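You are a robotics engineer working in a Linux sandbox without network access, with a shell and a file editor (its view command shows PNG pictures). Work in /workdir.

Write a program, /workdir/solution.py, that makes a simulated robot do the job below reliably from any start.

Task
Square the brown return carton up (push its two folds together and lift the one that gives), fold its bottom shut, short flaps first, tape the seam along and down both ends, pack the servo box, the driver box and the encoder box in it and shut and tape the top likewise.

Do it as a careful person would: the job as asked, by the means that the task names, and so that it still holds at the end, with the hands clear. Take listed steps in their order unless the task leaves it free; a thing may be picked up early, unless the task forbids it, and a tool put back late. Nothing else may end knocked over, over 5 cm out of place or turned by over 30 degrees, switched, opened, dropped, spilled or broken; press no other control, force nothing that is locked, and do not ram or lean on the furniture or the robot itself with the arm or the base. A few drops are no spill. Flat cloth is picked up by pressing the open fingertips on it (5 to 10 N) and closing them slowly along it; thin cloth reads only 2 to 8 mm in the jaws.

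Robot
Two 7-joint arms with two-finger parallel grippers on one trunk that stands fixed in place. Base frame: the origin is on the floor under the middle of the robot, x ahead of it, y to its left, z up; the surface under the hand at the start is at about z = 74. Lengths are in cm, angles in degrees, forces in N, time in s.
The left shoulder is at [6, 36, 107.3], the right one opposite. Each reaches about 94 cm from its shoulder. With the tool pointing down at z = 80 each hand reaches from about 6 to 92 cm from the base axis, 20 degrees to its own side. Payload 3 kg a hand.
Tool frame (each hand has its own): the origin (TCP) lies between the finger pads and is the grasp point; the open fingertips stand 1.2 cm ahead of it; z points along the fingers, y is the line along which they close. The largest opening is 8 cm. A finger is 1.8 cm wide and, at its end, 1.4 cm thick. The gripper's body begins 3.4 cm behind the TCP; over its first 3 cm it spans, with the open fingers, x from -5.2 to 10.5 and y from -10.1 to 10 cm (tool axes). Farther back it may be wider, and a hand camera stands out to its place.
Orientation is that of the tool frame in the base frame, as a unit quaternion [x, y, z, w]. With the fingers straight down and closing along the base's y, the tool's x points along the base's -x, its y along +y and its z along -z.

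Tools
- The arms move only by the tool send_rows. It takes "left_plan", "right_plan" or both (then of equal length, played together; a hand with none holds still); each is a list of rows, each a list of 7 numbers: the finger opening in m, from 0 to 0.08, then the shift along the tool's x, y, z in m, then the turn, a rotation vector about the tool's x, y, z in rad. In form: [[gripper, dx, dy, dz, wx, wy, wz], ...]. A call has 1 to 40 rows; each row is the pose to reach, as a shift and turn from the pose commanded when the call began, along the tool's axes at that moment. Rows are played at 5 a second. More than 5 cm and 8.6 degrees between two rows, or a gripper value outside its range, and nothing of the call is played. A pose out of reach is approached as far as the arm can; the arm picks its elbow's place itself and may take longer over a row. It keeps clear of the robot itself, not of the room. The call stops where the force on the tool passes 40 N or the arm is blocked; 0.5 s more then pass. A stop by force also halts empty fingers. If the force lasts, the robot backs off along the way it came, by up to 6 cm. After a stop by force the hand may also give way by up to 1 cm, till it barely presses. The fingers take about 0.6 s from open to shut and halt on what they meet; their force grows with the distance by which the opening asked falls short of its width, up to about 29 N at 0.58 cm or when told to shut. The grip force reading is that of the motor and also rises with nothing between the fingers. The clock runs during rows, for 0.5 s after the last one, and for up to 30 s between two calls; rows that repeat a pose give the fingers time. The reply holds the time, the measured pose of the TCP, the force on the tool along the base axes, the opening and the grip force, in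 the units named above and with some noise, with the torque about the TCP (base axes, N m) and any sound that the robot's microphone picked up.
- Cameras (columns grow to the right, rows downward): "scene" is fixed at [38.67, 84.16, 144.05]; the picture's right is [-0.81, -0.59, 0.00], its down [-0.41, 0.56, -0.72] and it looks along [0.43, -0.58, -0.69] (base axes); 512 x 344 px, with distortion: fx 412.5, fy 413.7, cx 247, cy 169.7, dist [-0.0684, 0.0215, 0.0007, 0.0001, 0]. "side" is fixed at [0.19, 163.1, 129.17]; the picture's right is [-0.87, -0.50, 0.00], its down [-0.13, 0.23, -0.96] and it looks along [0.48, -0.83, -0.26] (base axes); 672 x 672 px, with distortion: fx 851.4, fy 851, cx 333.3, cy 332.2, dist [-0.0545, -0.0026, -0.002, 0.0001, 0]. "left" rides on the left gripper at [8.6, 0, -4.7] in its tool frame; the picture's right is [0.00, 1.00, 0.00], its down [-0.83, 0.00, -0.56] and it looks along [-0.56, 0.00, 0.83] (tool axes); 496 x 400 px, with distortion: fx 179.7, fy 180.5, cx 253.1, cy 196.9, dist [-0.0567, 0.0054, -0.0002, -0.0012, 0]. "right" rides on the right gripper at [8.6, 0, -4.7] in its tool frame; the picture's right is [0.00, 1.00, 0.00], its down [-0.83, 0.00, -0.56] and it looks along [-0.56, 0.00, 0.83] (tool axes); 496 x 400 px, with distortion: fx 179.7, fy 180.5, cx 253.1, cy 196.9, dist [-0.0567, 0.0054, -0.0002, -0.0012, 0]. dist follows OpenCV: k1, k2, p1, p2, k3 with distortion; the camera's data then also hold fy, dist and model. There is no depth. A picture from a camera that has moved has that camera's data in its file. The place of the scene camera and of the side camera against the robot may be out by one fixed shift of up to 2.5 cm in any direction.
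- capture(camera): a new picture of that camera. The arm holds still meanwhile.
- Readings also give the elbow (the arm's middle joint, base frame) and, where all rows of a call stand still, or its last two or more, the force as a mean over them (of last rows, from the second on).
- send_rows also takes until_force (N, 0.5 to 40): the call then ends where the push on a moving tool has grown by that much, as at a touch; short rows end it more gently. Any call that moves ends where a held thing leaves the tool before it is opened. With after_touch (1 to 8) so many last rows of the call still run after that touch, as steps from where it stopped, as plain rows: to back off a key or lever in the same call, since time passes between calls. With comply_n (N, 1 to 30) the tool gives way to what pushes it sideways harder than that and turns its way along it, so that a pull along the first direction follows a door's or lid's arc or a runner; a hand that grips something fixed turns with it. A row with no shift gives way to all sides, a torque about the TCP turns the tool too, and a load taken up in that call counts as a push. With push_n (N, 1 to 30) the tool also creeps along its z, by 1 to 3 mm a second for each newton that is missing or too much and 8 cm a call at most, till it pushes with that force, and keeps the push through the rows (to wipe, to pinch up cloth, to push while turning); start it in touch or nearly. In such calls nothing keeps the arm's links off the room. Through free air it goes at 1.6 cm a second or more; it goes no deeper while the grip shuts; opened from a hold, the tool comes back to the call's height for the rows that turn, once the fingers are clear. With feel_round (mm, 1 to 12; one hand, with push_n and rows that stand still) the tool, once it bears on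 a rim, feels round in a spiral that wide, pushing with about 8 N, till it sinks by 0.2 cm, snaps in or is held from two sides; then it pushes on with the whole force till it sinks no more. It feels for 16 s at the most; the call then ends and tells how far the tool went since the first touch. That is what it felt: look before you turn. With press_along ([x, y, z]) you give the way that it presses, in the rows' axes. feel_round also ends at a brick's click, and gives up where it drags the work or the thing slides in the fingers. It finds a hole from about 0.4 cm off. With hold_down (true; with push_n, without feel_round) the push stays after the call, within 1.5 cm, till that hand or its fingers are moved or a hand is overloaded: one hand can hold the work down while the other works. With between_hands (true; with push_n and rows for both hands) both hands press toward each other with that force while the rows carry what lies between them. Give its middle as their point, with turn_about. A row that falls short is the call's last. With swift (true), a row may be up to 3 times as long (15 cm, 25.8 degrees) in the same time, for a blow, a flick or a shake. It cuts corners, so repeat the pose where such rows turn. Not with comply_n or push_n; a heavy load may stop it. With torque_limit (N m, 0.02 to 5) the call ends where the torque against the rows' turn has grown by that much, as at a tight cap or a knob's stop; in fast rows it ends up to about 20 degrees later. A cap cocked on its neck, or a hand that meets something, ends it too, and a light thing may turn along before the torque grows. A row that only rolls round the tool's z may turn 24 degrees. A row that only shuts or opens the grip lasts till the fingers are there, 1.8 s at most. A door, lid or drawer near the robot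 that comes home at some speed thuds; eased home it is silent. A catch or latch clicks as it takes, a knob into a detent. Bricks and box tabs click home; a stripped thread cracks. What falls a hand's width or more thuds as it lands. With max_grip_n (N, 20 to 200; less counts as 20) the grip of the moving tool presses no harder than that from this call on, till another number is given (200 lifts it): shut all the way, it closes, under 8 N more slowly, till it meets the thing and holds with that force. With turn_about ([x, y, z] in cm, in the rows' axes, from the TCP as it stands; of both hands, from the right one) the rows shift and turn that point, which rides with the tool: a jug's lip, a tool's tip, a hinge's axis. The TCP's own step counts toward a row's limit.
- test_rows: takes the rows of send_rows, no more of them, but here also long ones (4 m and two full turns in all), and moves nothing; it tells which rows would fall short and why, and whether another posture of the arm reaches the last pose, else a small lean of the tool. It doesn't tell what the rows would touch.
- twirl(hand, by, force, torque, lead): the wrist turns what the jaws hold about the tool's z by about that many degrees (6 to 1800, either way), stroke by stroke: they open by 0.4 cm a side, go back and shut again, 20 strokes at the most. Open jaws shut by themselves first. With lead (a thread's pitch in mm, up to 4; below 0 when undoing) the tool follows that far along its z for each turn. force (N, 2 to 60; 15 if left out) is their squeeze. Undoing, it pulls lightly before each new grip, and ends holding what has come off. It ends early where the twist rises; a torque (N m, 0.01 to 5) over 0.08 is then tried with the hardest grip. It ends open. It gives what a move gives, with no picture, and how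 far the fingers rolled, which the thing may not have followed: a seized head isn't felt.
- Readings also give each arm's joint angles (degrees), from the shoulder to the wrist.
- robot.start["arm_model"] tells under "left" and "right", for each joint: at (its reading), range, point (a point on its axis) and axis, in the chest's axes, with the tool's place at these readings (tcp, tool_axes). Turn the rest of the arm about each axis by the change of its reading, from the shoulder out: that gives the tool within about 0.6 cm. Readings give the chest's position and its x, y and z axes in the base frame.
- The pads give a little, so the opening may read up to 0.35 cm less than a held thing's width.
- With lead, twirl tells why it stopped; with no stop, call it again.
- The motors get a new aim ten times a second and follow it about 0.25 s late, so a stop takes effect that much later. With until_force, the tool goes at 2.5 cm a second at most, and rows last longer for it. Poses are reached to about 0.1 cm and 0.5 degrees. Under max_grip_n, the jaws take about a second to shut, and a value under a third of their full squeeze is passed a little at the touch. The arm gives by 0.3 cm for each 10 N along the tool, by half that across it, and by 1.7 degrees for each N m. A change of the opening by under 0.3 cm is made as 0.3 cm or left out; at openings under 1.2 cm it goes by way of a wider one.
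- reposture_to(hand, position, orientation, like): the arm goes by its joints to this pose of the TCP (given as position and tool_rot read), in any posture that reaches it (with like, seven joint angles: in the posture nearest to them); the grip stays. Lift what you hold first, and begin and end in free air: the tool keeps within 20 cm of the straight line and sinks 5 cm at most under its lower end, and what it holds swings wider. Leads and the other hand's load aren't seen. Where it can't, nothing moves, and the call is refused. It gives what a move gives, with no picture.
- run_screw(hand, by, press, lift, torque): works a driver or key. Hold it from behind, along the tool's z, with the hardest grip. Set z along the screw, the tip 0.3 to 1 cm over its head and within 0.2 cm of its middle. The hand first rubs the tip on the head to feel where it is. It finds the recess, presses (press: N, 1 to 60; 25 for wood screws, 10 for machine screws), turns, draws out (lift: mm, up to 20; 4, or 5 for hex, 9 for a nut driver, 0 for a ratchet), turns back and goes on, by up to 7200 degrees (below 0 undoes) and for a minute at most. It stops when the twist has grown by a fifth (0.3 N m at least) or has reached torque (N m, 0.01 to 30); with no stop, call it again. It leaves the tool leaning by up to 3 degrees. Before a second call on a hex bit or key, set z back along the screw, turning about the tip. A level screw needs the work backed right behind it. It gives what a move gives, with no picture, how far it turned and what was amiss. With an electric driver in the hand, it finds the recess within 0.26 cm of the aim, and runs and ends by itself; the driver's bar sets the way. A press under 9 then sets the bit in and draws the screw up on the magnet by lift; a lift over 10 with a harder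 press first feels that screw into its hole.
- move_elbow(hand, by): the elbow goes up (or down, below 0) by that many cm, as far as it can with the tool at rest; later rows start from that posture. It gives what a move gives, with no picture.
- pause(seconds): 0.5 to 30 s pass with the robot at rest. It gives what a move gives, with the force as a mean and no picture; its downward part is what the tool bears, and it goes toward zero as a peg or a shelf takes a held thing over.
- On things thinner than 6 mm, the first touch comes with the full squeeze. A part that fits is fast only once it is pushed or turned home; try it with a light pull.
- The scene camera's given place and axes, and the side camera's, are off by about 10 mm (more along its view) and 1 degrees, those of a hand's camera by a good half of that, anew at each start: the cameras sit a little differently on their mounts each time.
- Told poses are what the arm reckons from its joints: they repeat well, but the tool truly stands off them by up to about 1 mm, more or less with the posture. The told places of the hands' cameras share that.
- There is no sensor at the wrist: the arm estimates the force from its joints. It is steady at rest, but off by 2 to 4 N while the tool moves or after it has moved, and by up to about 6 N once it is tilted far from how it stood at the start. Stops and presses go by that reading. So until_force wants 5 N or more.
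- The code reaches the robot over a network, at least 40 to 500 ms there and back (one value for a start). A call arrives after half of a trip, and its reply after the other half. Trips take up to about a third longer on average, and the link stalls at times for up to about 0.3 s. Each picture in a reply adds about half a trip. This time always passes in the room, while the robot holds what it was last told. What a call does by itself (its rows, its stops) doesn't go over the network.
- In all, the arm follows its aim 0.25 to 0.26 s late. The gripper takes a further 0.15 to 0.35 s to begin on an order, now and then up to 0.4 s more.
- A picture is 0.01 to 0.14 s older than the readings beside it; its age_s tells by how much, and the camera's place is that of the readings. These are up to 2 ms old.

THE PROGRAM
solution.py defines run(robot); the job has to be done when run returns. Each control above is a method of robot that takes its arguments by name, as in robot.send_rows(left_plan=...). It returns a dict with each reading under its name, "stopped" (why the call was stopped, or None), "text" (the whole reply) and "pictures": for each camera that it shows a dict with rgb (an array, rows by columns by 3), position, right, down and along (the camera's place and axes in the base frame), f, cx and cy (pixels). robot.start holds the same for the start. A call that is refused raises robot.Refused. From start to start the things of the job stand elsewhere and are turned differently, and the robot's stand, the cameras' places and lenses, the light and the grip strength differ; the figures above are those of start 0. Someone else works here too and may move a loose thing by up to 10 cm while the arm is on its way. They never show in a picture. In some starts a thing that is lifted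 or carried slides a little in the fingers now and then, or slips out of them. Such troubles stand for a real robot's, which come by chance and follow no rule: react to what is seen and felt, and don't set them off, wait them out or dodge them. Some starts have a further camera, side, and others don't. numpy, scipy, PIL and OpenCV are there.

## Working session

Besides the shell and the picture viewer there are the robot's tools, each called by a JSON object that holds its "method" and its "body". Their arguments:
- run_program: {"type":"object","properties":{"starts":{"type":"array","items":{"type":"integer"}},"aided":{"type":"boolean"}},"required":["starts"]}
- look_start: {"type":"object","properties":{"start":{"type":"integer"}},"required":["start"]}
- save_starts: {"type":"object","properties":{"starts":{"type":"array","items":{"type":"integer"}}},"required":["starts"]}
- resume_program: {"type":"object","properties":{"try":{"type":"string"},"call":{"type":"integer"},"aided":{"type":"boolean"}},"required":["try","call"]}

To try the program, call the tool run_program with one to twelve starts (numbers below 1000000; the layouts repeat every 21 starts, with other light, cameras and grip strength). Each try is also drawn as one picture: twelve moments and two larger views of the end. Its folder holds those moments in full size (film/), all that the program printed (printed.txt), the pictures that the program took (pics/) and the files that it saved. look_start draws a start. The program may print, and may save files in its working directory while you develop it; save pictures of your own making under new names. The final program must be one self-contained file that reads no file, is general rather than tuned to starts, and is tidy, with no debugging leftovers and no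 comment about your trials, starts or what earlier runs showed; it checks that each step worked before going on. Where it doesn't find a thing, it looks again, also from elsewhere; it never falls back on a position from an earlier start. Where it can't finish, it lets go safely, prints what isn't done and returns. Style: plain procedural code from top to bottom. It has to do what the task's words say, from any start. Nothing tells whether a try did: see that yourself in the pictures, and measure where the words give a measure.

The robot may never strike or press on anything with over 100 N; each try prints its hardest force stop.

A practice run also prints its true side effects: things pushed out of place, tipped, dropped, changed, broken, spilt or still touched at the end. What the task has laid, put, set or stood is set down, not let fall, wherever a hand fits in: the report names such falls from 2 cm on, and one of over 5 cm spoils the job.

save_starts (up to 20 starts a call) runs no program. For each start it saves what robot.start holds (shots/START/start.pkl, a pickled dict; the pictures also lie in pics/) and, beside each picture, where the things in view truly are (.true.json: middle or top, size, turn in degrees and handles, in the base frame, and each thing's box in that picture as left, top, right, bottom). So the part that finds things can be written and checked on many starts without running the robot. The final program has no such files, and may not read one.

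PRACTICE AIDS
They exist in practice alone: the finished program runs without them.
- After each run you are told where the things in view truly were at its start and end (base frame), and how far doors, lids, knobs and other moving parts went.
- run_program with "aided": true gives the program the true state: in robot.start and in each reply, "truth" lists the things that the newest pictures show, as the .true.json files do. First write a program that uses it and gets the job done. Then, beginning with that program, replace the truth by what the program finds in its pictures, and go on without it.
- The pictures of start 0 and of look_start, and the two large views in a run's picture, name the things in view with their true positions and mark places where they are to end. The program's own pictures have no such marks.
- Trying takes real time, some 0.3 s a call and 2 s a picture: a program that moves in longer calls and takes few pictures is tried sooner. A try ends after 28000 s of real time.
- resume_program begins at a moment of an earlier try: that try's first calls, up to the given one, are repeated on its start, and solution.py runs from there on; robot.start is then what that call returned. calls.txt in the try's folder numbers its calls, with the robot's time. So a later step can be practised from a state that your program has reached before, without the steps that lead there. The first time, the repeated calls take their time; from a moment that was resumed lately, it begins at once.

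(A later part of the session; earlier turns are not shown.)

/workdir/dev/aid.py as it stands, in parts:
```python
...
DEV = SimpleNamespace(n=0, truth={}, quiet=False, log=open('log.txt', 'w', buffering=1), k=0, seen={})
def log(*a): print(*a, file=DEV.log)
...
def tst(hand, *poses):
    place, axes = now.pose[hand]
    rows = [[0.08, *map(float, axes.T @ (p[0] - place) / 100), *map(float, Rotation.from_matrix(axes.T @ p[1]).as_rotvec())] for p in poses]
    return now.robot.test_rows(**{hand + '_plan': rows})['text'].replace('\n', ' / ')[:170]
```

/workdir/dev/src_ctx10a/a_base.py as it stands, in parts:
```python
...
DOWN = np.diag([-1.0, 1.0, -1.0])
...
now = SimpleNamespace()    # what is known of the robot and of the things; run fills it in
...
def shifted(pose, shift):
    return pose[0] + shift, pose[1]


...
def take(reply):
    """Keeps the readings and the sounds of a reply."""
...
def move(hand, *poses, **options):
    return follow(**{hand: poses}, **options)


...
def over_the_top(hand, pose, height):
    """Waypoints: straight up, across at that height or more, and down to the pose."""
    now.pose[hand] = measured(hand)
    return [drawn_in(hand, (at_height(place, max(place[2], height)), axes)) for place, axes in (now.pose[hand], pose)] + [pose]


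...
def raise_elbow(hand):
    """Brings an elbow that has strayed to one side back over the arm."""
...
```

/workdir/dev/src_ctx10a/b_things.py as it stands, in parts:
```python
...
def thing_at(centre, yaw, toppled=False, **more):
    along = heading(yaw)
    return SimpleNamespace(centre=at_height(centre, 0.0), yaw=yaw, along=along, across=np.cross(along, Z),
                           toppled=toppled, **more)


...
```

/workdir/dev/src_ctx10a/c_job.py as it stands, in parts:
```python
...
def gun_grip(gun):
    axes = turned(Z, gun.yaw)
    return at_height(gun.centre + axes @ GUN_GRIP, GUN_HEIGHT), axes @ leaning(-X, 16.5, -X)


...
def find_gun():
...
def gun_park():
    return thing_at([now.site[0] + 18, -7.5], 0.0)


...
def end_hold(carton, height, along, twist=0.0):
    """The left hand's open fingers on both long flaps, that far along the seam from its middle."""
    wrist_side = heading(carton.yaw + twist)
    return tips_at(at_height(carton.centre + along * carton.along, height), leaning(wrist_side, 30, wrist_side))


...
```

```bash
cd /workdir; cat > /tmp/e.py <<'E'
def experiment():
    def probe(tag):
        out = []
        for cy in (-2, -4.5, -7):
            bad = ''
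            for h in (83.5, 90.5, 96, 100):
                for al, yaw in ((7.5, 179), (7, 170), (2.5, 176), (5.7, 160)):
                    c = thing_at([67, cy], yaw)
                    t = tst('left', (np.array([60., 10, 104]), end_hold(c, h, al)[1]), end_hold(c, h, al))
                    bad += 'X' if 'other arm' in t else '?' if 'short' in t else '.'
                bad += ' '
            out.append(bad)
        log('PROBE', tag, now.readings['right_position'], 'elbow', now.readings['right_elbow'], now.readings['right_joint angles'], ' | '.join(out))
    DEV.quiet = True
    gun = find_gun()
    move('right', *over_the_top('right', shifted(gun_grip(gun), 5 * Z), 95))
    R = gun_grip(gun_park())[1]
    log(tst('left', end_hold(thing_at([67, -2], 170), 90, 7)))
    move('right', (np.array([86, -17, 86.]), R)); move('right', (np.array([86, -17, 83.5]), R)); probe('new')
    move('right', (np.array([86, -21, 83.5]), R)); probe('y-21')
    move('right', (np.array([86, -17, 83.5]), R))
    for i in range(3):
        r = take(now.robot.move_elbow(hand='right', by=-4)); probe('elbow %d' % i)
    move('right', (np.array([66, -24, 104.]), R)); raise_elbow('right'); probe('old')
E
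dev/gx 8 084_start139 /tmp/e.py
```

```text
resume at call 127
```

{"method": "resume_program", "body": {"try": "084_start139", "call": 127, "aided": true}}

```text
start 139: the program ran to its end; ended at 352 s after 303 calls; force stops 0; side effects: none; picture: runs/085_start139/film.png
truly, at the start (base frame, cm): brown return carton middle [72.4, 36.8, 74.2], turned -90.0 degrees; servo box middle [77.0, 56.5, 76.1], turned 119.0 degrees; brown return carton inside top [68.4, 36.7, 81.3], turned -90.0 degrees; driver box middle [72.5, 72.7, 75.5], turned 87.0 degrees; encoder box middle [76.8, -21.0, 75.7], turned -41.0 degrees; red tape gun middle [78.9, 4.1, 76.9], turned 2.0 degrees; brown return carton right bottom flap middle [64.7, 19.7, 74.4], turned to -0.0 degrees (shut 90.0, open 0.0); brown return carton back bottom flap middle [64.3, 22.7, 75.1], turned to 0.0 degrees (shut 90.0, open 0.0); brown return carton back wall middle [72.4, 22.8, 75.1], turned to 178.0 degrees (shut 90.0, open 0.0); brown return carton left bottom flap middle [64.6, 39.7, 74.8], turned to 0.0 degrees (shut 90.0, open 0.0); brown return carton back top flap middle [80.6, 22.8, 75.1], turned to 0.0 degrees (shut 90.0, open 0.0); brown return carton front bottom flap middle [64.2, 36.7, 74.2], turned to 0.0 degrees (shut 90.0, open 0.0); brown return carton left wall middle [72.3, 39.8, 74.8], turned to 2.0 degrees (shut 90.0, open 0.0)
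truly, at the end (base frame, cm): brown return carton middle [61.7, 18.3, 85.6], turned -90.0 degrees; servo box middle [77.0, 56.5, 76.1], turned 119.0 degrees; brown return carton inside top [68.8, 18.2, 89.6], turned -90.0 degrees; driver box middle [72.5, 72.7, 75.5], turned 87.0 degrees; encoder box middle [76.8, -21.0, 75.7], turned -41.0 degrees; brown return carton front bottom flap middle [64.0, 18.2, 92.9], turned to 40.6 degrees (shut 90.0, open 0.0); brown return carton left bottom flap middle [68.8, 24.7, 89.4], turned to 96.8 degrees (shut 90.0, open 0.0); brown return carton left wall middle [68.9, 28.2, 85.6], turned to 88.2 degrees (shut 90.0, open 0.0); brown return carton back bottom flap middle [73.6, 17.8, 92.9], turned to 42.0 degrees (shut 90.0, open 0.0); brown return carton right bottom flap middle [68.9, 11.4, 89.7], turned to 92.6 degrees (shut 90.0, open 0.0); brown return carton back wall middle [76.0, 17.8, 85.6], turned to 91.8 degrees (shut 90.0, open 0.0); brown return carton left top flap middle [68.9, 28.2, 77.9], turned to 0.0 degrees (shut 90.0, open 0.0); brown return carton front top flap middle [61.7, 18.3, 77.5], turned to 0.3 degrees (shut 90.0, open 0.0); brown return carton right wall middle [68.8, 7.8, 85.6], turned to 88.2 degrees (shut 90.0, open 0.0); red tape gun middle [86.9, -7.6, 76.9], turned 0.0 degrees; brown return carton back top flap middle [75.9, 17.8, 77.5], turned to 1.8 degrees (shut 90.0, open 0.0)
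truly, parts that move: brown return carton right bottom flap turns from 90 (shut) to 0 (open) degrees: -0 at the start, -0 to 153.9 on the way, 92.6 at the end; brown return carton back bottom flap turns from 90 (shut) to 0 (open) degrees: 0 at the start, 0 to 84.3 on the way, 42 at the end; brown return carton back wall turns from 90 (shut) to 0 (open) degrees: 178 at the start, 45 to 178 on the way, 91.8 at the end; brown return carton left bottom flap turns from 90 (shut) to 0 (open) degrees: 0 at the start, 0 to 160.7 on the way, 96.8 at the end; brown return carton back top flap turns from 90 (shut) to 0 (open) degrees: 0 at the start, -0.3 to 2.6 on the way, 1.8 at the end; brown return carton front bottom flap turns from 90 (shut) to 0 (open) degrees: 0 at the start, 0 to 81.8 on the way, 40.6 at the end; brown return carton left wall turns from 90 (shut) to 0 (open) degrees: 2 at the start, 2 to 135 on the way, 88.2 at the end; brown return carton left top flap turns from 90 (shut) to 0 (open) degrees: 0 at the start, 0 to 0 on the way, 0 at the end
DONE
```

```bash
cd /workdir; W=330 dev/lg 12
```

```text
   found tape gun [86.33 -8.06] -1 s0.70 err [-0.57 -0.46] -1.4
every row is in reach
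PROBE new [85.96, -17.01, 83.42] elbow [36.8, -28.99, 115.51] [12.2, 60.8, 2.6, 63.1, -9.4, 40.4, 19.6] .... .... ..X. ..X.  | .... .... ..X. X.X.  | .... .... X.X. XXX. 
PROBE y-21 [85.9, -21.08, 83.4] elbow [36.8, -30.72, 116.79] [8.9, 58.4, 3.0, 67.7, -8.9, 38.0, 16.6] .... .... .... ....  | .... .... .... ....  | .... .... ..X. ..X. 
PROBE elbow 0 [85.97, -17.04, 83.43] elbow [38.31, -36.68, 111.68] [-12.0, 72.1, 47.4, 59.5, -60.7, 53.1, 37.5] .... .... .... ....  | .... .... .... ....  | .... .... ..X. ..X. 
PROBE elbow 1 [85.95, -17.06, 83.38] elbow [38.5, -38.9, 108.12] [-18.8, 83.3, 69.5, 58.5, -84.1, 63.5, 40.4] .... .... .... ....  | .... .... .... ....  | .... .... ..X. .... 
PROBE elbow 2 [85.95, -17.03, 83.36] elbow [38.3, -39.62, 104.42] [-21.1, 94.8, 88.4, 58.7, -103.8, 73.4, 39.8] .... .... .... ....  | .... .... .... ....  | .... .... ..X. .... 
PROBE old [66.04, -24.03, 104.02] elbow [17.1, -33.7, 137.89] [11.6, 5.7, 0.2, 121.2, -5.9, 37.1, 15.8] .... .... .... ....  | .... .... .... ....  | .... .... .... .... 
#### 9 experiment t=348
```

```bash
cd /workdir; cat > /tmp/e.py <<'E'
def experiment():
    def probe(tag):
        out = []
        for cy in (-2, -4.5, -7):
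            bad = ''
            for h in (90.5, 96, 101, 105):
                for al, yaw in ((7.5, 183), (2.5, 179), (0, 170)):
                    c = thing_at([68, cy], yaw)
                    t = tst('left', (np.array([60., 10, 104]), end_hold(c, h, al)[1]), end_hold(c, h, al))
                    bad += 'X' if 'other arm' in t else '?' if 'short' in t else '.'
                bad += ' '
            out.append(bad)
        log('PROBE', tag, now.readings['right_position'], 'elbow', now.readings['right_elbow'], now.readings['right_joint angles'], ' | '.join(out))
    DEV.quiet = True
    move('right', *over_the_top('right', (np.array([82, -10, 90.]), DOWN), 95))
    for p, yaw in (((86, -17), 0), ((84, -22), 20), ((84, -21), 30), ((82, -23), 25)):
        R = gun_grip(thing_at([80, 0], yaw))[1]
        move('right', (np.array([*p, 86.]), R)); move('right', (np.array([*p, 83.5]), R)); probe(str((p, yaw)))
    R = gun_grip(thing_at([80, 0], 0))[1]
    move('right', (np.array([66, -24, 104.]), R)); raise_elbow('right'); probe('old')
E
dev/gx 8 084_start139 /tmp/e.py
```

```text
resume at call 127
```

{"method": "resume_program", "body": {"try": "084_start139", "call": 127, "aided": false}}

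```text
start 139: the program ran to its end; ended at 332 s after 190 calls; force stops 0; side effects: none; picture: runs/086_start139/film.png
truly, at the start (base frame, cm): brown return carton middle [72.4, 36.8, 74.2], turned -90.0 degrees; servo box middle [77.0, 56.5, 76.1], turned 119.0 degrees; brown return carton inside top [68.4, 36.7, 81.3], turned -90.0 degrees; driver box middle [72.5, 72.7, 75.5], turned 87.0 degrees; encoder box middle [76.8, -21.0, 75.7], turned -41.0 degrees; red tape gun middle [78.9, 4.1, 76.9], turned 2.0 degrees; brown return carton right bottom flap middle [64.7, 19.7, 74.4], turned to -0.0 degrees (shut 90.0, open 0.0); brown return carton back bottom flap middle [64.3, 22.7, 75.1], turned to 0.0 degrees (shut 90.0, open 0.0); brown return carton back wall middle [72.4, 22.8, 75.1], turned to 178.0 degrees (shut 90.0, open 0.0); brown return carton left bottom flap middle [64.6, 39.7, 74.8], turned to 0.0 degrees (shut 90.0, open 0.0); brown return carton back top flap middle [80.6, 22.8, 75.1], turned to 0.0 degrees (shut 90.0, open 0.0); brown return carton front bottom flap middle [64.2, 36.7, 74.2], turned to 0.0 degrees (shut 90.0, open 0.0); brown return carton left wall middle [72.3, 39.8, 74.8], turned to 2.0 degrees (shut 90.0, open 0.0)
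truly, at the end (base frame, cm): brown return carton middle [61.7, 18.3, 85.6], turned -90.0 degrees; servo box middle [77.0, 56.5, 76.1], turned 119.0 degrees; brown return carton inside top [68.8, 18.2, 89.6], turned -90.0 degrees; driver box middle [72.5, 72.7, 75.5], turned 87.0 degrees; encoder box middle [76.8, -21.0, 75.7], turned -41.0 degrees; brown return carton front bottom flap middle [64.0, 18.2, 92.9], turned to 40.6 degrees (shut 90.0, open 0.0); brown return carton left bottom flap middle [68.8, 24.7, 89.4], turned to 96.8 degrees (shut 90.0, open 0.0); brown return carton left wall middle [68.9, 28.2, 85.6], turned to 88.2 degrees (shut 90.0, open 0.0); brown return carton back bottom flap middle [73.6, 17.8, 92.9], turned to 42.0 degrees (shut 90.0, open 0.0); brown return carton right bottom flap middle [68.9, 11.4, 89.7], turned to 92.6 degrees (shut 90.0, open 0.0); brown return carton back wall middle [76.0, 17.8, 85.6], turned to 91.8 degrees (shut 90.0, open 0.0); brown return carton left top flap middle [68.9, 28.2, 77.9], turned to 0.0 degrees (shut 90.0, open 0.0); brown return carton front top flap middle [61.7, 18.3, 77.5], turned to 0.3 degrees (shut 90.0, open 0.0); brown return carton right wall middle [68.8, 7.8, 85.6], turned to 88.2 degrees (shut 90.0, open 0.0); red tape gun middle [86.9, -7.6, 76.9], turned 0.0 degrees; brown return carton back top flap middle [75.9, 17.8, 77.5], turned to 1.8 degrees (shut 90.0, open 0.0)
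truly, parts that move: brown return carton right bottom flap turns from 90 (shut) to 0 (open) degrees: -0 at the start, -0 to 92.6 on the way, 92.6 at the end; brown return carton back bottom flap turns from 90 (shut) to 0 (open) degrees: 0 at the start, 0 to 42 on the way, 42 at the end; brown return carton back wall turns from 90 (shut) to 0 (open) degrees: 178 at the start, 91.8 to 178 on the way, 91.8 at the end; brown return carton left bottom flap turns from 90 (shut) to 0 (open) degrees: 0 at the start, 0 to 96.8 on the way, 96.8 at the end; brown return carton back top flap turns from 90 (shut) to 0 (open) degrees: 0 at the start, 0 to 1.8 on the way, 1.8 at the end; brown return carton front bottom flap turns from 90 (shut) to 0 (open) degrees: 0 at the start, 0 to 40.6 on the way, 40.6 at the end; brown return carton left wall turns from 90 (shut) to 0 (open) degrees: 2 at the start, 2 to 88.2 on the way, 88.2 at the end; brown return carton right wall turns from 90 (shut) to 0 (open) degrees: 88.2 at the start, 88.2 to 88.2 on the way, 88.2 at the end
DONE
```

```bash
cd /workdir; W=330 dev/lg 12
```

```text
PROBE ((86, -17), 0) [85.97, -16.92, 83.26] elbow [36.9, -29.1, 115.31] [11.6, 61.2, 3.7, 62.7, -10.0, 40.8, 19.6] ... .XX .XX ...  | .XX XXX XXX XXX  | .XX XXX XXX XXX 
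PROBE ((84, -22), 20) [83.93, -21.91, 83.32] elbow [36.51, -34.2, 119.0] [-0.3, 54.8, 13.5, 76.3, -12.7, 34.2, -4.4] ... ... ... ...  | ... ... ... ...  | ... .XX .XX ... 
PROBE ((84, -21), 30) [83.98, -20.94, 83.28] elbow [36.7, -34.9, 118.3] [-2.5, 56.2, 17.3, 74.7, -13.0, 35.9, -15.0] ... ... ... ...  | ... ... ... ...  | ... .XX .XX ... 
PROBE ((82, -23), 25) [81.94, -22.95, 83.29] elbow [35.7, -35.5, 120.81] [-3.3, 51.3, 15.5, 83.3, -12.5, 31.6, -10.2] ... ... ... ...  | ... ... ... ...  | ..X .XX ... ... 
PROBE old [66.0, -23.97, 103.87] elbow [17.29, -34.3, 137.91] [-0.4, 6.0, 12.4, 121.3, -7.6, 36.8, 17.2] ... ... ... ...  | ... ... ... ...  | ... ... ... ... 
#### 9 experiment t=329
```

```bash
cd /workdir; sed -n 1,55p src/c_job.py; grep -n "def still_there" -A22 src/b_things.py; cat dev/ed.py
```

```text
# ------------------------------------------------------------------ the boxes

def box_axes(camera_yaw, raise_camera, roll=0.0):
    """Tool axes with the camera toward that yaw and raised, then rolled about the camera's heading."""
    side = heading(camera_yaw)
    return turned(side, roll) @ leaning(-side, raise_camera, side)


def box_grip(hand, box, height, tilts):
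    """The first grip across the box, among those tilts, that the hand reaches, or None."""
    yaws = sorted((box.yaw, box.yaw + 180), key=lambda yaw: abs(wrapped(yaw - 180 + 45 * SIDE[hand])))
    for raise_camera, roll in tilts:
        for yaw in yaws:
            axes = box_axes(yaw, raise_camera, roll)
            tips = max(height, TABLE + 0.3 + abs(axes[2]) @ [FINGER_WIDTH / 2, 4.8, 0])
            pose = tips_at(at_height(box.centre, tips), axes)
            if within_reach(hand, pose) and within_reach(hand, shifted(pose, 8 * Z)):
                return SimpleNamespace(pose=pose, tips=tips, raise_camera=raise_camera)
    return None


def packing_grip(hand, name, box):
    return box_grip(hand, box, TABLE + size_of(name, box.toppled)[2] - 1.05, [(9, 0)])


def pick_up(hand, name, pose, width):
    """Comes down with open jaws to that pose and shuts them on a thing of that width, if it still lies there."""
    now.opening[hand] = min(width + (2.8 if name == GUN else 2.2), 8.0)
    travel(hand, shifted(pose, 5 * Z), pose[0][2] + 10)
    if not now.seen[name].toppled and not still_there(photo(hand), name):
        raise Trouble('the %s has been moved' % name)
    if move(hand, pose, step=0.5, until_force=12):
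        raise Trouble('the fingers came down on the ' + name)
    if abs(set_jaws(hand, 0.0, max_grip=200 if name == GUN else 20) - width) > 0.5:
        set_jaws(hand, width + 2.2)
        raise Trouble('the jaws missed the ' + name)
    now.held[hand] = SimpleNamespace(name=name, pose=pose, width=width)


def release(hand, gap):
    set_jaws(hand, now.held.pop(hand).width + gap)


def put_down(hand, pose, height):
    """Carries what the hand holds to that pose, lifted by that height, and leaves it there."""
    name = now.held[hand].name
    move(hand, *over_the_top(hand, shifted(pose, 1.2 * Z), pose[0][2] + height), step=2.5, turn=5)
    move(hand, pose, step=0.4, until_force=14)
    release(hand, 2.2)
    move(hand, shifted(now.pose[hand], 8 * Z))
    now.seen[name] = thing_at(pose[0] + 4 * (name == GUN) * X, 0.0)


def drag_box(hand, name, box, way):
138:def still_there(view, name):
139-    thing, shape = now.seen[name], shape_of(name)
140-    guesses = search([view], shape, np.r_[thing.centre[:2], thing.yaw], 0.6, (-4, -2, 0, 2, 4))
141-    return best_fit([view], shape, guesses, [0.3, 0.3, 2], split=name == GUN)[0] > 0.45
142-
143-
144-def survey(shift=0.0):
145-    """Pictures of the whole table from both hands."""
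146-    rest_both()
147-    views = []
148-    for pair in SURVEY:
149-        move_both([looking(np.add(eye, [0, shift, abs(shift)]), target) for eye, target in pair])
150-        views += [photo(hand) for hand in HANDS]
151-    rest_both()
152-    return views
153-
154-
155-def find_table():
156-    """Calibrates both cameras, finds the table's front edge and chooses the site of the work."""
157-    def edge():
158-        return [block((0, 0.02), (-35, 45), (TABLE - 0.02, TABLE))]
159-
160-    views = survey()
class F:
    def __init__(s, name): s.p = '/workdir/' + name; s.s = open(s.p).read()
    def rep(s, a, b):
        assert s.s.count(a) == 1, (s.s.count(a), a); s.s = s.s.replace(a, b); return s
    def span(s, a, b, new):
        i = s.s.index(a); j = s.s.index(b, i + 1) if b else len(s.s); s.s = s.s[:i] + new + s.s[j:]; return s
    def save(s): open(s.p, 'w').write(s.s)
```

```bash
cd /workdir; python3 - <<'E'
import glob,re
rows=[]
for d in sorted(glob.glob('runs/0[78]*')):
    try: L=open(d+'/log.txt').read().splitlines()
    except: continue
    for i,l in enumerate(L):
        m=re.match(r'\s+pre (.*) s([-0-9.]+)',l)
        if m:
            prev=[x for x in L[max(0,i-4):i] if 'found' in x]
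            moved='[' in L[i-1] or '[' in L[i-2].split('|')[-1] and 'found' not in L[i-2]
            rows.append((float(m[2]),m[1],d[5:],prev[-1].strip() if prev else '', L[i-1].split('|')[-1][:60]))
rows.sort()
print(len(rows))
for r in rows[:45]: print(*r)
E
```

```text
394
0.0 tape gun 081_start115 found tape gun [81.49 -7.45] 0 s0.87 err [0.19 0.05] 0.1    
0.02 driver box 079_start126 found driver box [85.15 44.76] 25 s0.87 err [-0.15 -0.04] -0.0  [drive_91.0,44.8,75.5_y25_t0]  
0.03 servo box 079_start119 found servo box [82.94 61.87] 24 s0.86 err [0.04 0.27] -0.1  [servo_88.6,63.3,76.1_y24_t0]  
0.04 driver box 084_start154 found driver box [78.93 62.34] 155 s0.87 err [ 0.03 -0.06] -0.0  lb=91 [drive_74.3,61.9,75.5_y156_t0]  
0.26 encoder box 074_start107 found encoder box [ 60.36 -18.54] -180 s0.80 err [-0.04  0.06] 0.0  [encod_60.5,-18.5,75.7_y180_t0]  
0.35 tape gun 084_start139 found tape gun [86.36 -8.11] -1 s0.66 err [-0.54 -0.51] -1.4    
0.37 tape gun 084_start148 found tape gun [78.23 -5.88] -4 s0.86 err [-0.27 -0.18] -1.6    
0.38 tape gun 074_start114 found tape gun [81.22 -7.4 ] -0 s0.87 err [-0.38  0.1 ] -0.1    
0.39 tape gun 084_start148 found tape gun [78.23 -5.94] -2 s0.88 err [-0.27 -0.24] -0.3    
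0.41 tape gun 084_start139 found tape gun [86.11 -7.94] -1 s0.67 err [-0.79 -0.34] -0.6    
0.43 tape gun 074_start112 found tape gun [71.49 -3.64] -1 s0.75 err [-0.71 -0.04] -0.1    
0.48 tape gun 084_start139 found tape gun [78.14  3.76] 1 s0.73 err [-0.76 -0.34] -0.7    
0.5 tape gun 084_start139 found tape gun [86.1  -7.89] -0 s0.66 err [-0.8  -0.29] -0.3    
0.51 driver box 074_start111 found driver box [74.17 75.93] -0 s0.69 err [-0.03 -0.07] -0.5    
0.51 tape gun 083_start127 found tape gun [86.2  -7.55] 0 s0.73 err [-0.4  -0.05] -0.8  fb=90  
0.53 driver box 083_start132 found driver box [67.14 61.03] 180 s0.67 err [0.14 0.23] -0.1    
0.53 encoder box 079_start126 found encoder box [ 64.98 -18.52] 180 s0.70 err [-0.32 -0.02] -0.4    
0.53 tape gun 084_start154 found tape gun [81.21 -7.63] -0 s0.78 err [-0.39  0.07] -0.4    
0.54 encoder box 074_start112 found encoder box [ 79.7  -22.44] -132 s0.64 err [-0.6  -0.04] 0.3    
0.54 encoder box 084_start147 found encoder box [ 78.8  -17.79] -143 s0.74 err [-0.1   0.01] 0.5    
0.55 tape gun 074_start112 found tape gun [81.13 -7.67] -1 s0.71 err [-0.67 -0.07] -0.7    
0.56 driver box 084_start155 found driver box [82.75 69.52] -11 s0.82 err [0.05 0.02] -1.0    
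0.56 encoder box 079_start126 found encoder box [ 78.6  -17.65] -142 s0.70 err [-0.3   0.15] 1.4    
0.56 encoder box 084_start154 found encoder box [ 60.03 -18.61] 178 s0.68 err [-0.27 -0.01] -0.6    
0.57 encoder box 084_start142 found encoder box [ 64.41 -15.54] -52 s0.79 err [-0.19  0.06] 0.5    
0.58 encoder box 083_start131 found encoder box [ 76.33 -14.9 ] 79 s0.71 err [-0.27  0.  ] -0.3    
0.58 tape gun 083_start127 found tape gun [86.27 -7.62] -1 s0.72 err [-0.43 -0.02] -0.6    
0.6 encoder box 074_start111 found encoder box [ 74.   -18.67] 59 s0.68 err [-0.3  -0.07] -0.6    
0.6 encoder box 084_start154 found encoder box [ 80.   -22.25] -131 s0.72 err [-0.3   0.15] 1.4    
0.6 tape gun 071_start13 found tape gun [85.2 -7.5] 0 s0.81 err [-0.1 -0.2] -0.7    
0.6 tape gun 084_start154 found tape gun [81.37 -7.68] -0 s0.75 err [-0.43  0.02] -1.4  fb=90  
0.63 encoder box 074_start109 found encoder box [ 60.32 -18.4 ] -180 s0.76 err [-0.08  0.2 ] 0.3    
0.63 tape gun 073_start19 found tape gun [80.47 -7.62] 0 s0.88 err [-0.13  0.08] 0.0    
0.63 tape gun 079_start118 found tape gun [86.36 -7.29] -1 s0.84 err [0.06 0.21] -0.6    
0.64 tape gun 072_start13 found tape gun [85.19 -7.46] 0 s0.83 err [-0.11 -0.16] -0.6    
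0.65 encoder box 073_start1 found encoder box [ 79.68 -26.53] -167 s0.79 err [0.08 0.07] -0.3    
0.65 encoder box 083_start127 found encoder box [ 79.42 -26.44] -167 s0.60 err [-0.18  0.16] -0.3    
0.65 tape gun 073_start20 found tape gun [80.87 -7.79] -6 s0.90 err [0.17 0.11] -0.2    
0.65 tape gun 079_start122 found tape gun [81.49 -7.38] 1 s0.87 err [-0.01  0.12] -0.4  bb=90  
0.65 tape gun 079_start126 found tape gun [84.24 -1.  ] -6 s0.71 err [-0.56  0.1 ] -0.5    
0.66 encoder box 073_start1 found encoder box [ 79.93 -26.3 ] -167 s0.76 err [0.03 0.  ] -0.1    
0.66 encoder box 083_start132 found encoder box [ 65.11 -18.66] -1 s0.84 err [-0.09 -0.16] -0.5    
0.67 tape gun 079_start125 found tape gun [76.33  7.1 ] 21 s0.82 err [-0.07 -0.2 ] -1.2    
0.68 encoder box 079_start116 found encoder box [ 64.6  -15.03] -165 s0.82 err [-0.1  -0.23] -0.1    
0.68 tape gun 079_start125 found tape gun [81.23 -7.64] 0 s0.77 err [-0.17 -0.14] -0.8  bb=90  
```

```bash
cd /workdir; cat dev/vis.py; cat src/b_look.py; cat src/b_model.py
```

```text
import types, glob, pickle, time, sys, numpy as np, cv2, os
from scipy.spatial.transform import Rotation as Rot
S = types.ModuleType('S'); sys.modules['S']=S
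exec(compile(''.join(open(f).read() for f in sorted(glob.glob('/workdir/src/*.py'))),'/workdir/view/all.py','exec'), S.__dict__)
open('/workdir/view/all.py','w').write(''.join(open(f).read() for f in sorted(glob.glob('/workdir/src/*.py'))))
np.set_printoptions(precision=2, suppress=True, linewidth=170)
vars(S.now).update(readings={}, heard=[], held={}, seen={}, edge=None, site=None, carton=None, broken_off=False, taped=set(), bare={}, packed={}, gun_home=None, fallen=set(), pose={}, opening={}, mount=dict(left=np.zeros(6), right=np.zeros(6)))
def load(f):
    d = pickle.load(open(f, 'rb')); h = d['cam']; p, R = d['pose'][h]
    S.now.readings[h + '_position'] = p; S.now.readings[h + '_tool_rot'] = Rot.from_matrix(R).as_quat()
    v = S.picture(h, d['pic']); v.truth = d['truth']; v.tag = d['tag']; v.file = f; v.pic = d['pic']; v.fresh = d['fresh']; return v
def looks(run, pat='*'): return [load(f) for f in sorted(glob.glob('%s/look_*_%s.pkl' % (run, pat)))]
def calib(run):
    c = '/workdir/dev/mounts.pkl'; M = pickle.load(open(c, 'rb')) if os.path.exists(c) else {}
    k = run.split('start')[-1]
    if k not in M:
        for h in S.HANDS: S.calibrate(looks(run, 'survey_' + h)[:6])
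        M[k] = dict(S.now.mount); pickle.dump(M, open(c, 'wb'))
    S.now.mount.update(M[k])
def draw(view, pts, sc=2, col=(0,255,255), im=None):
    if im is None: im = cv2.resize(np.clip(255*(np.maximum(view.rgb,0)/255)**0.75,0,255).astype(np.uint8), None, fx=sc, fy=sc, interpolation=cv2.INTER_CUBIC)
    for z in S.pixels(view, pts).ravel(): cv2.circle(im, (int(((z.real+.5)*sc-.5)*8), int(((z.imag+.5)*sc-.5)*8)), 6, col, -1, cv2.LINE_AA, 3)
    return im
def montage(f, ims, cols):
    ims = list(ims)
    while len(ims) % cols: ims.append(ims[0] * 0)
    cv2.imwrite(f, np.vstack([np.hstack(ims[i:i + cols]) for i in range(0, len(ims), cols)])[..., ::-1])


# ------------------------------------------------------------------ pictures

CAMERA = np.array([8.6, 0.0, -4.7])    # in the tool's frame
CAMERA_SLANT = 34.2
# Eye and target of the left and of the right camera. The views differ in heading and slant.
SURVEY = [
    (((50, 46, 111), (72, 46, 74)), ((50, -14, 111), (72, -10, 74))),
    (((56, 70, 108), (76, 48, 74)), ((56, 8, 108), (76, -10, 74))),
    (((74, 72, 106), (76, 48, 74)), ((59, -14, 109), (65, -12, 74))),
    (((66, 38, 112), (72, 35, 74)), ((70, -26, 105), (75, 0, 74))),
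    (((54, 24, 108), (74, 48, 74)), ((56, -30, 106), (76, -4, 74))),
    (((50, 38, 102), (88, 30, 78)), ((50, -6, 102), (88, 12, 78))),
]


def looking(eye, target):
    """The pose in which a hand's camera at eye shows the target a little above the picture's middle."""
    sight = np.subtract(target, eye, dtype=float)
    back = -unit(at_height(sight, 0.0))
    axes = leaning(back, math.degrees(math.acos(-unit(sight)[2])) + 8 - CAMERA_SLANT, back)
    return eye - axes @ CAMERA, axes


def picture(hand, shot):
    """A hand camera's picture without distortion, with its colours and edges worked out."""
    lens = np.array([[shot['f'], 0, shot['cx']], [0, shot['fy'], shot['cy']], [0, 0, 1]])
    rows, columns = shot['rgb'].shape[:2]
    maps = cv2.initUndistortRectifyMap(lens, np.array(shot['dist'], float), None, lens, (columns, rows), cv2.CV_32F)
    rgb = cv2.remap(np.asarray(shot['rgb'], np.float32), *maps, cv2.INTER_CUBIC, borderMode=cv2.BORDER_REPLICATE)
    y, x = np.mgrid[:rows, :columns]
    x, y = abs(x - shot['cx']) / shot['f'], (y - shot['cy']) / shot['fy']
    clear = (y < np.where(x < 0.25, 0.62, 0.22)).astype(np.float32)    # the fingers and the hand hide the rest
    clear[[0, -1]] = clear[:, [0, -1]] = 0
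    light = cv2.GaussianBlur(np.maximum(rgb, 0), (0, 0), 0.7) + 10
    channels = np.float32([[1 / 3, 1, 0], [1 / 3, -1, 1], [1 / 3, 0, -1]])    # grey, red - green, green - blue
    slope = (cv2.Sobel(light, -1, 1, 0) + 1j * cv2.Sobel(light, -1, 0, 1)) / (8 * cv2.GaussianBlur(light, (0, 0), 3))
    slope = slope @ (channels * np.float32([1, 2.5, 2.5]))
    view = SimpleNamespace(hand=hand, lens=lens, rgb=rgb, clear=clear, colour=np.log(light) @ channels,
                           told_eye=np.array(shot['position'], float),
                           told_axes=np.column_stack([shot['right'], shot['down'], shot['along']]))
    # Edges as complex numbers of twice their normal's angle: their strength, and that levelled off at 1.
    view.edges = (slope ** 2).sum(axis=2) * clear
    view.lines = view.edges / ((abs(slope) ** 2).sum(axis=2) + 0.025 ** 2)
    mount_camera(view, now.mount[hand])
    return view


def mount_camera(view, mount):
    """Corrects the camera's told place by a shift and a turn, both in its own axes."""
    view.eye = view.told_eye + view.told_axes @ mount[:3]
    view.axes = view.told_axes @ Rotation.from_rotvec(np.radians(mount[3:])).as_matrix()


def photo(hand):
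    return picture(hand, take(now.robot.capture(camera=hand))['pictures'][hand])


def pixels(view, points):
    """Where points show in a picture, as complex numbers: column and row."""
    seen = (points - view.eye) @ (view.lens @ view.axes.T).T
    return (seen[..., 0] + 1j * seen[..., 1]) / np.maximum(seen[..., 2], 1.0)


def values_at(image, spots):
    rows, columns = image.shape[:2]
    return image[np.clip(spots.imag + 0.5, 0, rows - 1).astype(int), np.clip(spots.real + 0.5, 0, columns - 1).astype(int)]


def calibrate(views):
    """Finds how one camera truly sits on its hand, from marks that pairs of its views share."""
    sift = cv2.SIFT_create(nfeatures=1500, contrastThreshold=0.012, enable_precise_upscale=True)
    marks = []
    for view in views:
        grey = cv2.normalize(np.sqrt(np.maximum(view.rgb.mean(axis=2), 0)), None, 0, 255, cv2.NORM_MINMAX, cv2.CV_8U)
        spots, looks = sift.detectAndCompute(grey, view.clear.astype(np.uint8))
        rays = np.array([(*spot.pt, 1.0) for spot in spots]) @ np.linalg.inv(view.lens).T
        marks.append((rays / np.linalg.norm(rays, axis=1)[:, None], looks))
    pairs = []
    for i, j in itertools.combinations(range(len(views)), 2):
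        matches = [(best.queryIdx, best.trainIdx) for best, second in cv2.BFMatcher().knnMatch(marks[i][1], marks[j][1], 2)
                   if best.distance < 0.8 * second.distance]
        first, second = np.array(matches, int).reshape(-1, 2).T
        pairs.append((views[i], marks[i][0][first], views[j], marks[j][0][second]))

    def misses(mount):
        """How far the two rays to each mark pass each other, in pixels."""
        for view in views:
            mount_camera(view, mount)
        errors = []
        for one, rays, other, other_rays in pairs:
            base, a, b = unit(other.eye - one.eye), rays @ one.axes.T, other_rays @ other.axes.T
            errors.append(np.cross(a, b) @ base * one.lens[0, 0] / np.sqrt(2.0001 - (a @ base) ** 2 - (b @ base) ** 2))
        return np.concatenate(errors)

    mount = np.zeros(6)
    for scale in (3.0, 1.0, 0.3):
        mount = least_squares(lambda mount: np.r_[misses(mount), 0.3 * mount], mount, loss='cauchy', f_scale=scale).x
    if np.sum(abs(misses(mount)) < 0.6) < 60 or abs(mount).max() > 3:
        raise Trouble('the camera on the %s hand could not be calibrated' % views[0].hand)
    now.mount[views[0].hand] = mount


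# ------------------------------------------------------------------ fitting shapes to pictures
# A shape is a function that gives blocks in a thing's own frame, each a corner and three edges.
# A fit is a vector: x, y and yaw of that frame, then the arguments of the shape.

def block(x, y, z):
    """An upright block between those pairs of limits."""
    return np.vstack([[x[0], y[0], z[0]], np.diag([x[1] - x[0], y[1] - y[0], z[1] - z[0]])])


def placed(shape, fit):
    blocks = np.array(shape(*fit[3:]), float) @ turned(Z, fit[2]).T
    blocks[:, 0, :2] += fit[:2]
    return blocks


def outline(view, blocks, spacing):
    """Marks along the edges that the view shows: their blocks, their places in them and their edges' axes."""
    inverse = np.linalg.inv(blocks[:, 1:])
    eyes = np.einsum('bi,bij->bj', view.eye - blocks[:, 0], inverse)
    sizes = np.linalg.norm(blocks[:, 1:], axis=2)
    marks = []
    for number, axis, first, second in itertools.product(range(len(blocks)), range(3), (0, 1), (0, 1)):
        others = [(axis + 1) % 3, (axis + 2) % 3]
        facing = sum((eyes[number, other] - side) * (side - 0.5) > 0 for other, side in zip(others, (first, second)))
        if sizes[number, axis] > 0.8 and (facing == 1 or facing == 2 and sizes[number].min() > 1):
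            count = math.ceil(sizes[number, axis] / spacing)
            marks += [(number, axis, *np.roll([(k + 0.5) / count, first, second], axis)) for k in range(count)]
    marks = np.array(marks)
    points = on_blocks(blocks, marks)[0]
    starts = np.einsum('mbi,bij->mbj', points[:, None] - blocks[:, 0], inverse)
    inset = np.minimum(0.05 / sizes, 0.49)
    crossings = (np.array([inset, 1 - inset])[:, None] - starts) / (eyes - starts + 1e-9)
    hidden = np.maximum(crossings.min(axis=0).max(axis=2), 0) < np.minimum(crossings.max(axis=0).min(axis=2), 1)
    return marks[~hidden.any(axis=1) & (values_at(view.clear, pixels(view, points)) > 0)]


def on_blocks(blocks, marks):
    """The places of the marks and the directions of their edges."""
    numbers, axes = marks[:, :2].astype(int).T
    edges = blocks[numbers, 1 + axes]
    return (blocks[numbers, 0] + np.einsum('mi,mij->mj', marks[:, 2:], blocks[numbers, 1:]),
            edges / np.linalg.norm(edges, axis=1)[:, None])


def normals_at(view, points, directions):
    """The normals of edges in the picture, and the pixels to a cm along them."""
    ahead = (pixels(view, points + 0.1 * directions) - pixels(view, points)) * 10
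    return 1j * ahead / (abs(ahead) + 1e-9), abs(ahead)


def support(views, shape, fit, split=0):
    """How well the pictures' edges agree with the shape's, from about 0 for chance to 1.

    With split, the blocks before that number and the others are judged apart, and the worse part counts.
    """
    blocks, agreement, length = placed(shape, fit), np.zeros(2), np.zeros(2)
    for view in views:
        marks = outline(view, blocks, 0.7)
        points, directions = on_blocks(blocks, marks)
        normals, scale = normals_at(view, points, directions)
        parts = np.array([marks[:, 0] >= split, marks[:, 0] < split]) * scale
        agreement += parts @ (values_at(view.lines, pixels(view, points)) / normals ** 2).real
        length += parts.sum(axis=1)
    return min((agreement / np.maximum(length, 150))[:2 if split else 1])


def settle(views, shape, fit, spread):
    """Pulls a fit onto the nearest edges in the pictures; spread tells how far each of its numbers may stray."""
    start = fit = np.array(fit, float)
    for reach in (5.0, 3.5, 2.5, 2.0):
        blocks, aims = placed(shape, fit), []
        offsets = np.arange(-reach, reach + 0.1, 0.5)
        for view in views:
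            marks = outline(view, blocks, 0.6)
            points, directions = on_blocks(blocks, marks)
            normals, scale = normals_at(view, points, directions)
            across = pixels(view, points)[:, None] + normals[:, None] * offsets
            edges = map_coordinates(view.edges, [across.imag, across.real], order=1)
            profile = np.sqrt(np.maximum((edges / normals[:, None] ** 2).real, 0))
            before, peak, after = profile[:, :-2], profile[:, 1:-1], profile[:, 2:]
            merit = (peak > before) * (peak >= after) * peak / (peak + 0.05) * np.exp(-(offsets[1:-1] / reach) ** 2)
            best = np.arange(len(marks)), merit.argmax(axis=1)
            nudge = 0.25 * (after - before)[best] / np.maximum((2 * peak - before - after)[best], 1e-9)
            aims.append((view, marks, across[:, 1:-1][best] + np.clip(nudge, -0.3, 0.3) * normals, normals,
                         merit[best] ** 2 * scale / 5))

        def errors(fit):
            blocks = placed(shape, fit)
            misses = [((pixels(view, on_blocks(blocks, marks)[0]) - spots) / normals).real / (0.25 * reach)
                      for view, marks, spots, normals, _ in aims]
            return np.concatenate([np.sqrt(aim[4] * np.log1p(miss ** 2)) * np.sign(miss)
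                                   for aim, miss in zip(aims, misses)] + [(fit - start) / spread])

        fit = least_squares(errors, fit, x_scale=spread, max_nfev=12).x
    return fit


def search(views, shape, guess, reach, turns, keep=4):
    """The likeliest fits within reach of the guess in x and y, turned by one of those angles from it."""
    xs, ys = (np.arange(-extent, extent + 0.1, 0.6) for extent in np.broadcast_to(reach, 2))
    shifts = np.stack(np.meshgrid(xs, ys, [0.0], indexing='ij'), axis=-1).astype(np.float32)
    scores = np.zeros((len(turns), len(xs), len(ys)))
    for view in views:
        lines = cv2.GaussianBlur(view.lines.real, (0, 0), 1.5) + 1j * cv2.GaussianBlur(view.lines.imag, (0, 0), 1.5)
        for score, turn in zip(scores, turns):
            blocks = placed(shape, np.r_[guess[:2], guess[2] + turn, guess[3:]])
            points, directions = on_blocks(blocks, outline(view, blocks, 2.0))
            normals, scale = normals_at(view, points, directions)
            score += (values_at(lines, pixels(view, shifts + points)) @ (scale / normals ** 2)).real
    peaks = np.argwhere(scores == maximum_filter(scores, 5))
    peaks = peaks[np.argsort(-scores[tuple(peaks.T)])[:keep]]
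    return [np.r_[guess[0] + xs[i], guess[1] + ys[j], guess[2] + turns[k], guess[3:]] for k, i, j in peaks]


def best_fit(views, shape, guesses, spread, split=0):
    fits = [settle(views, shape, guess, spread) for guess in guesses]
    return max(((support(views, shape, fit, split), fit) for fit in fits), key=lambda pair: pair[0])
```

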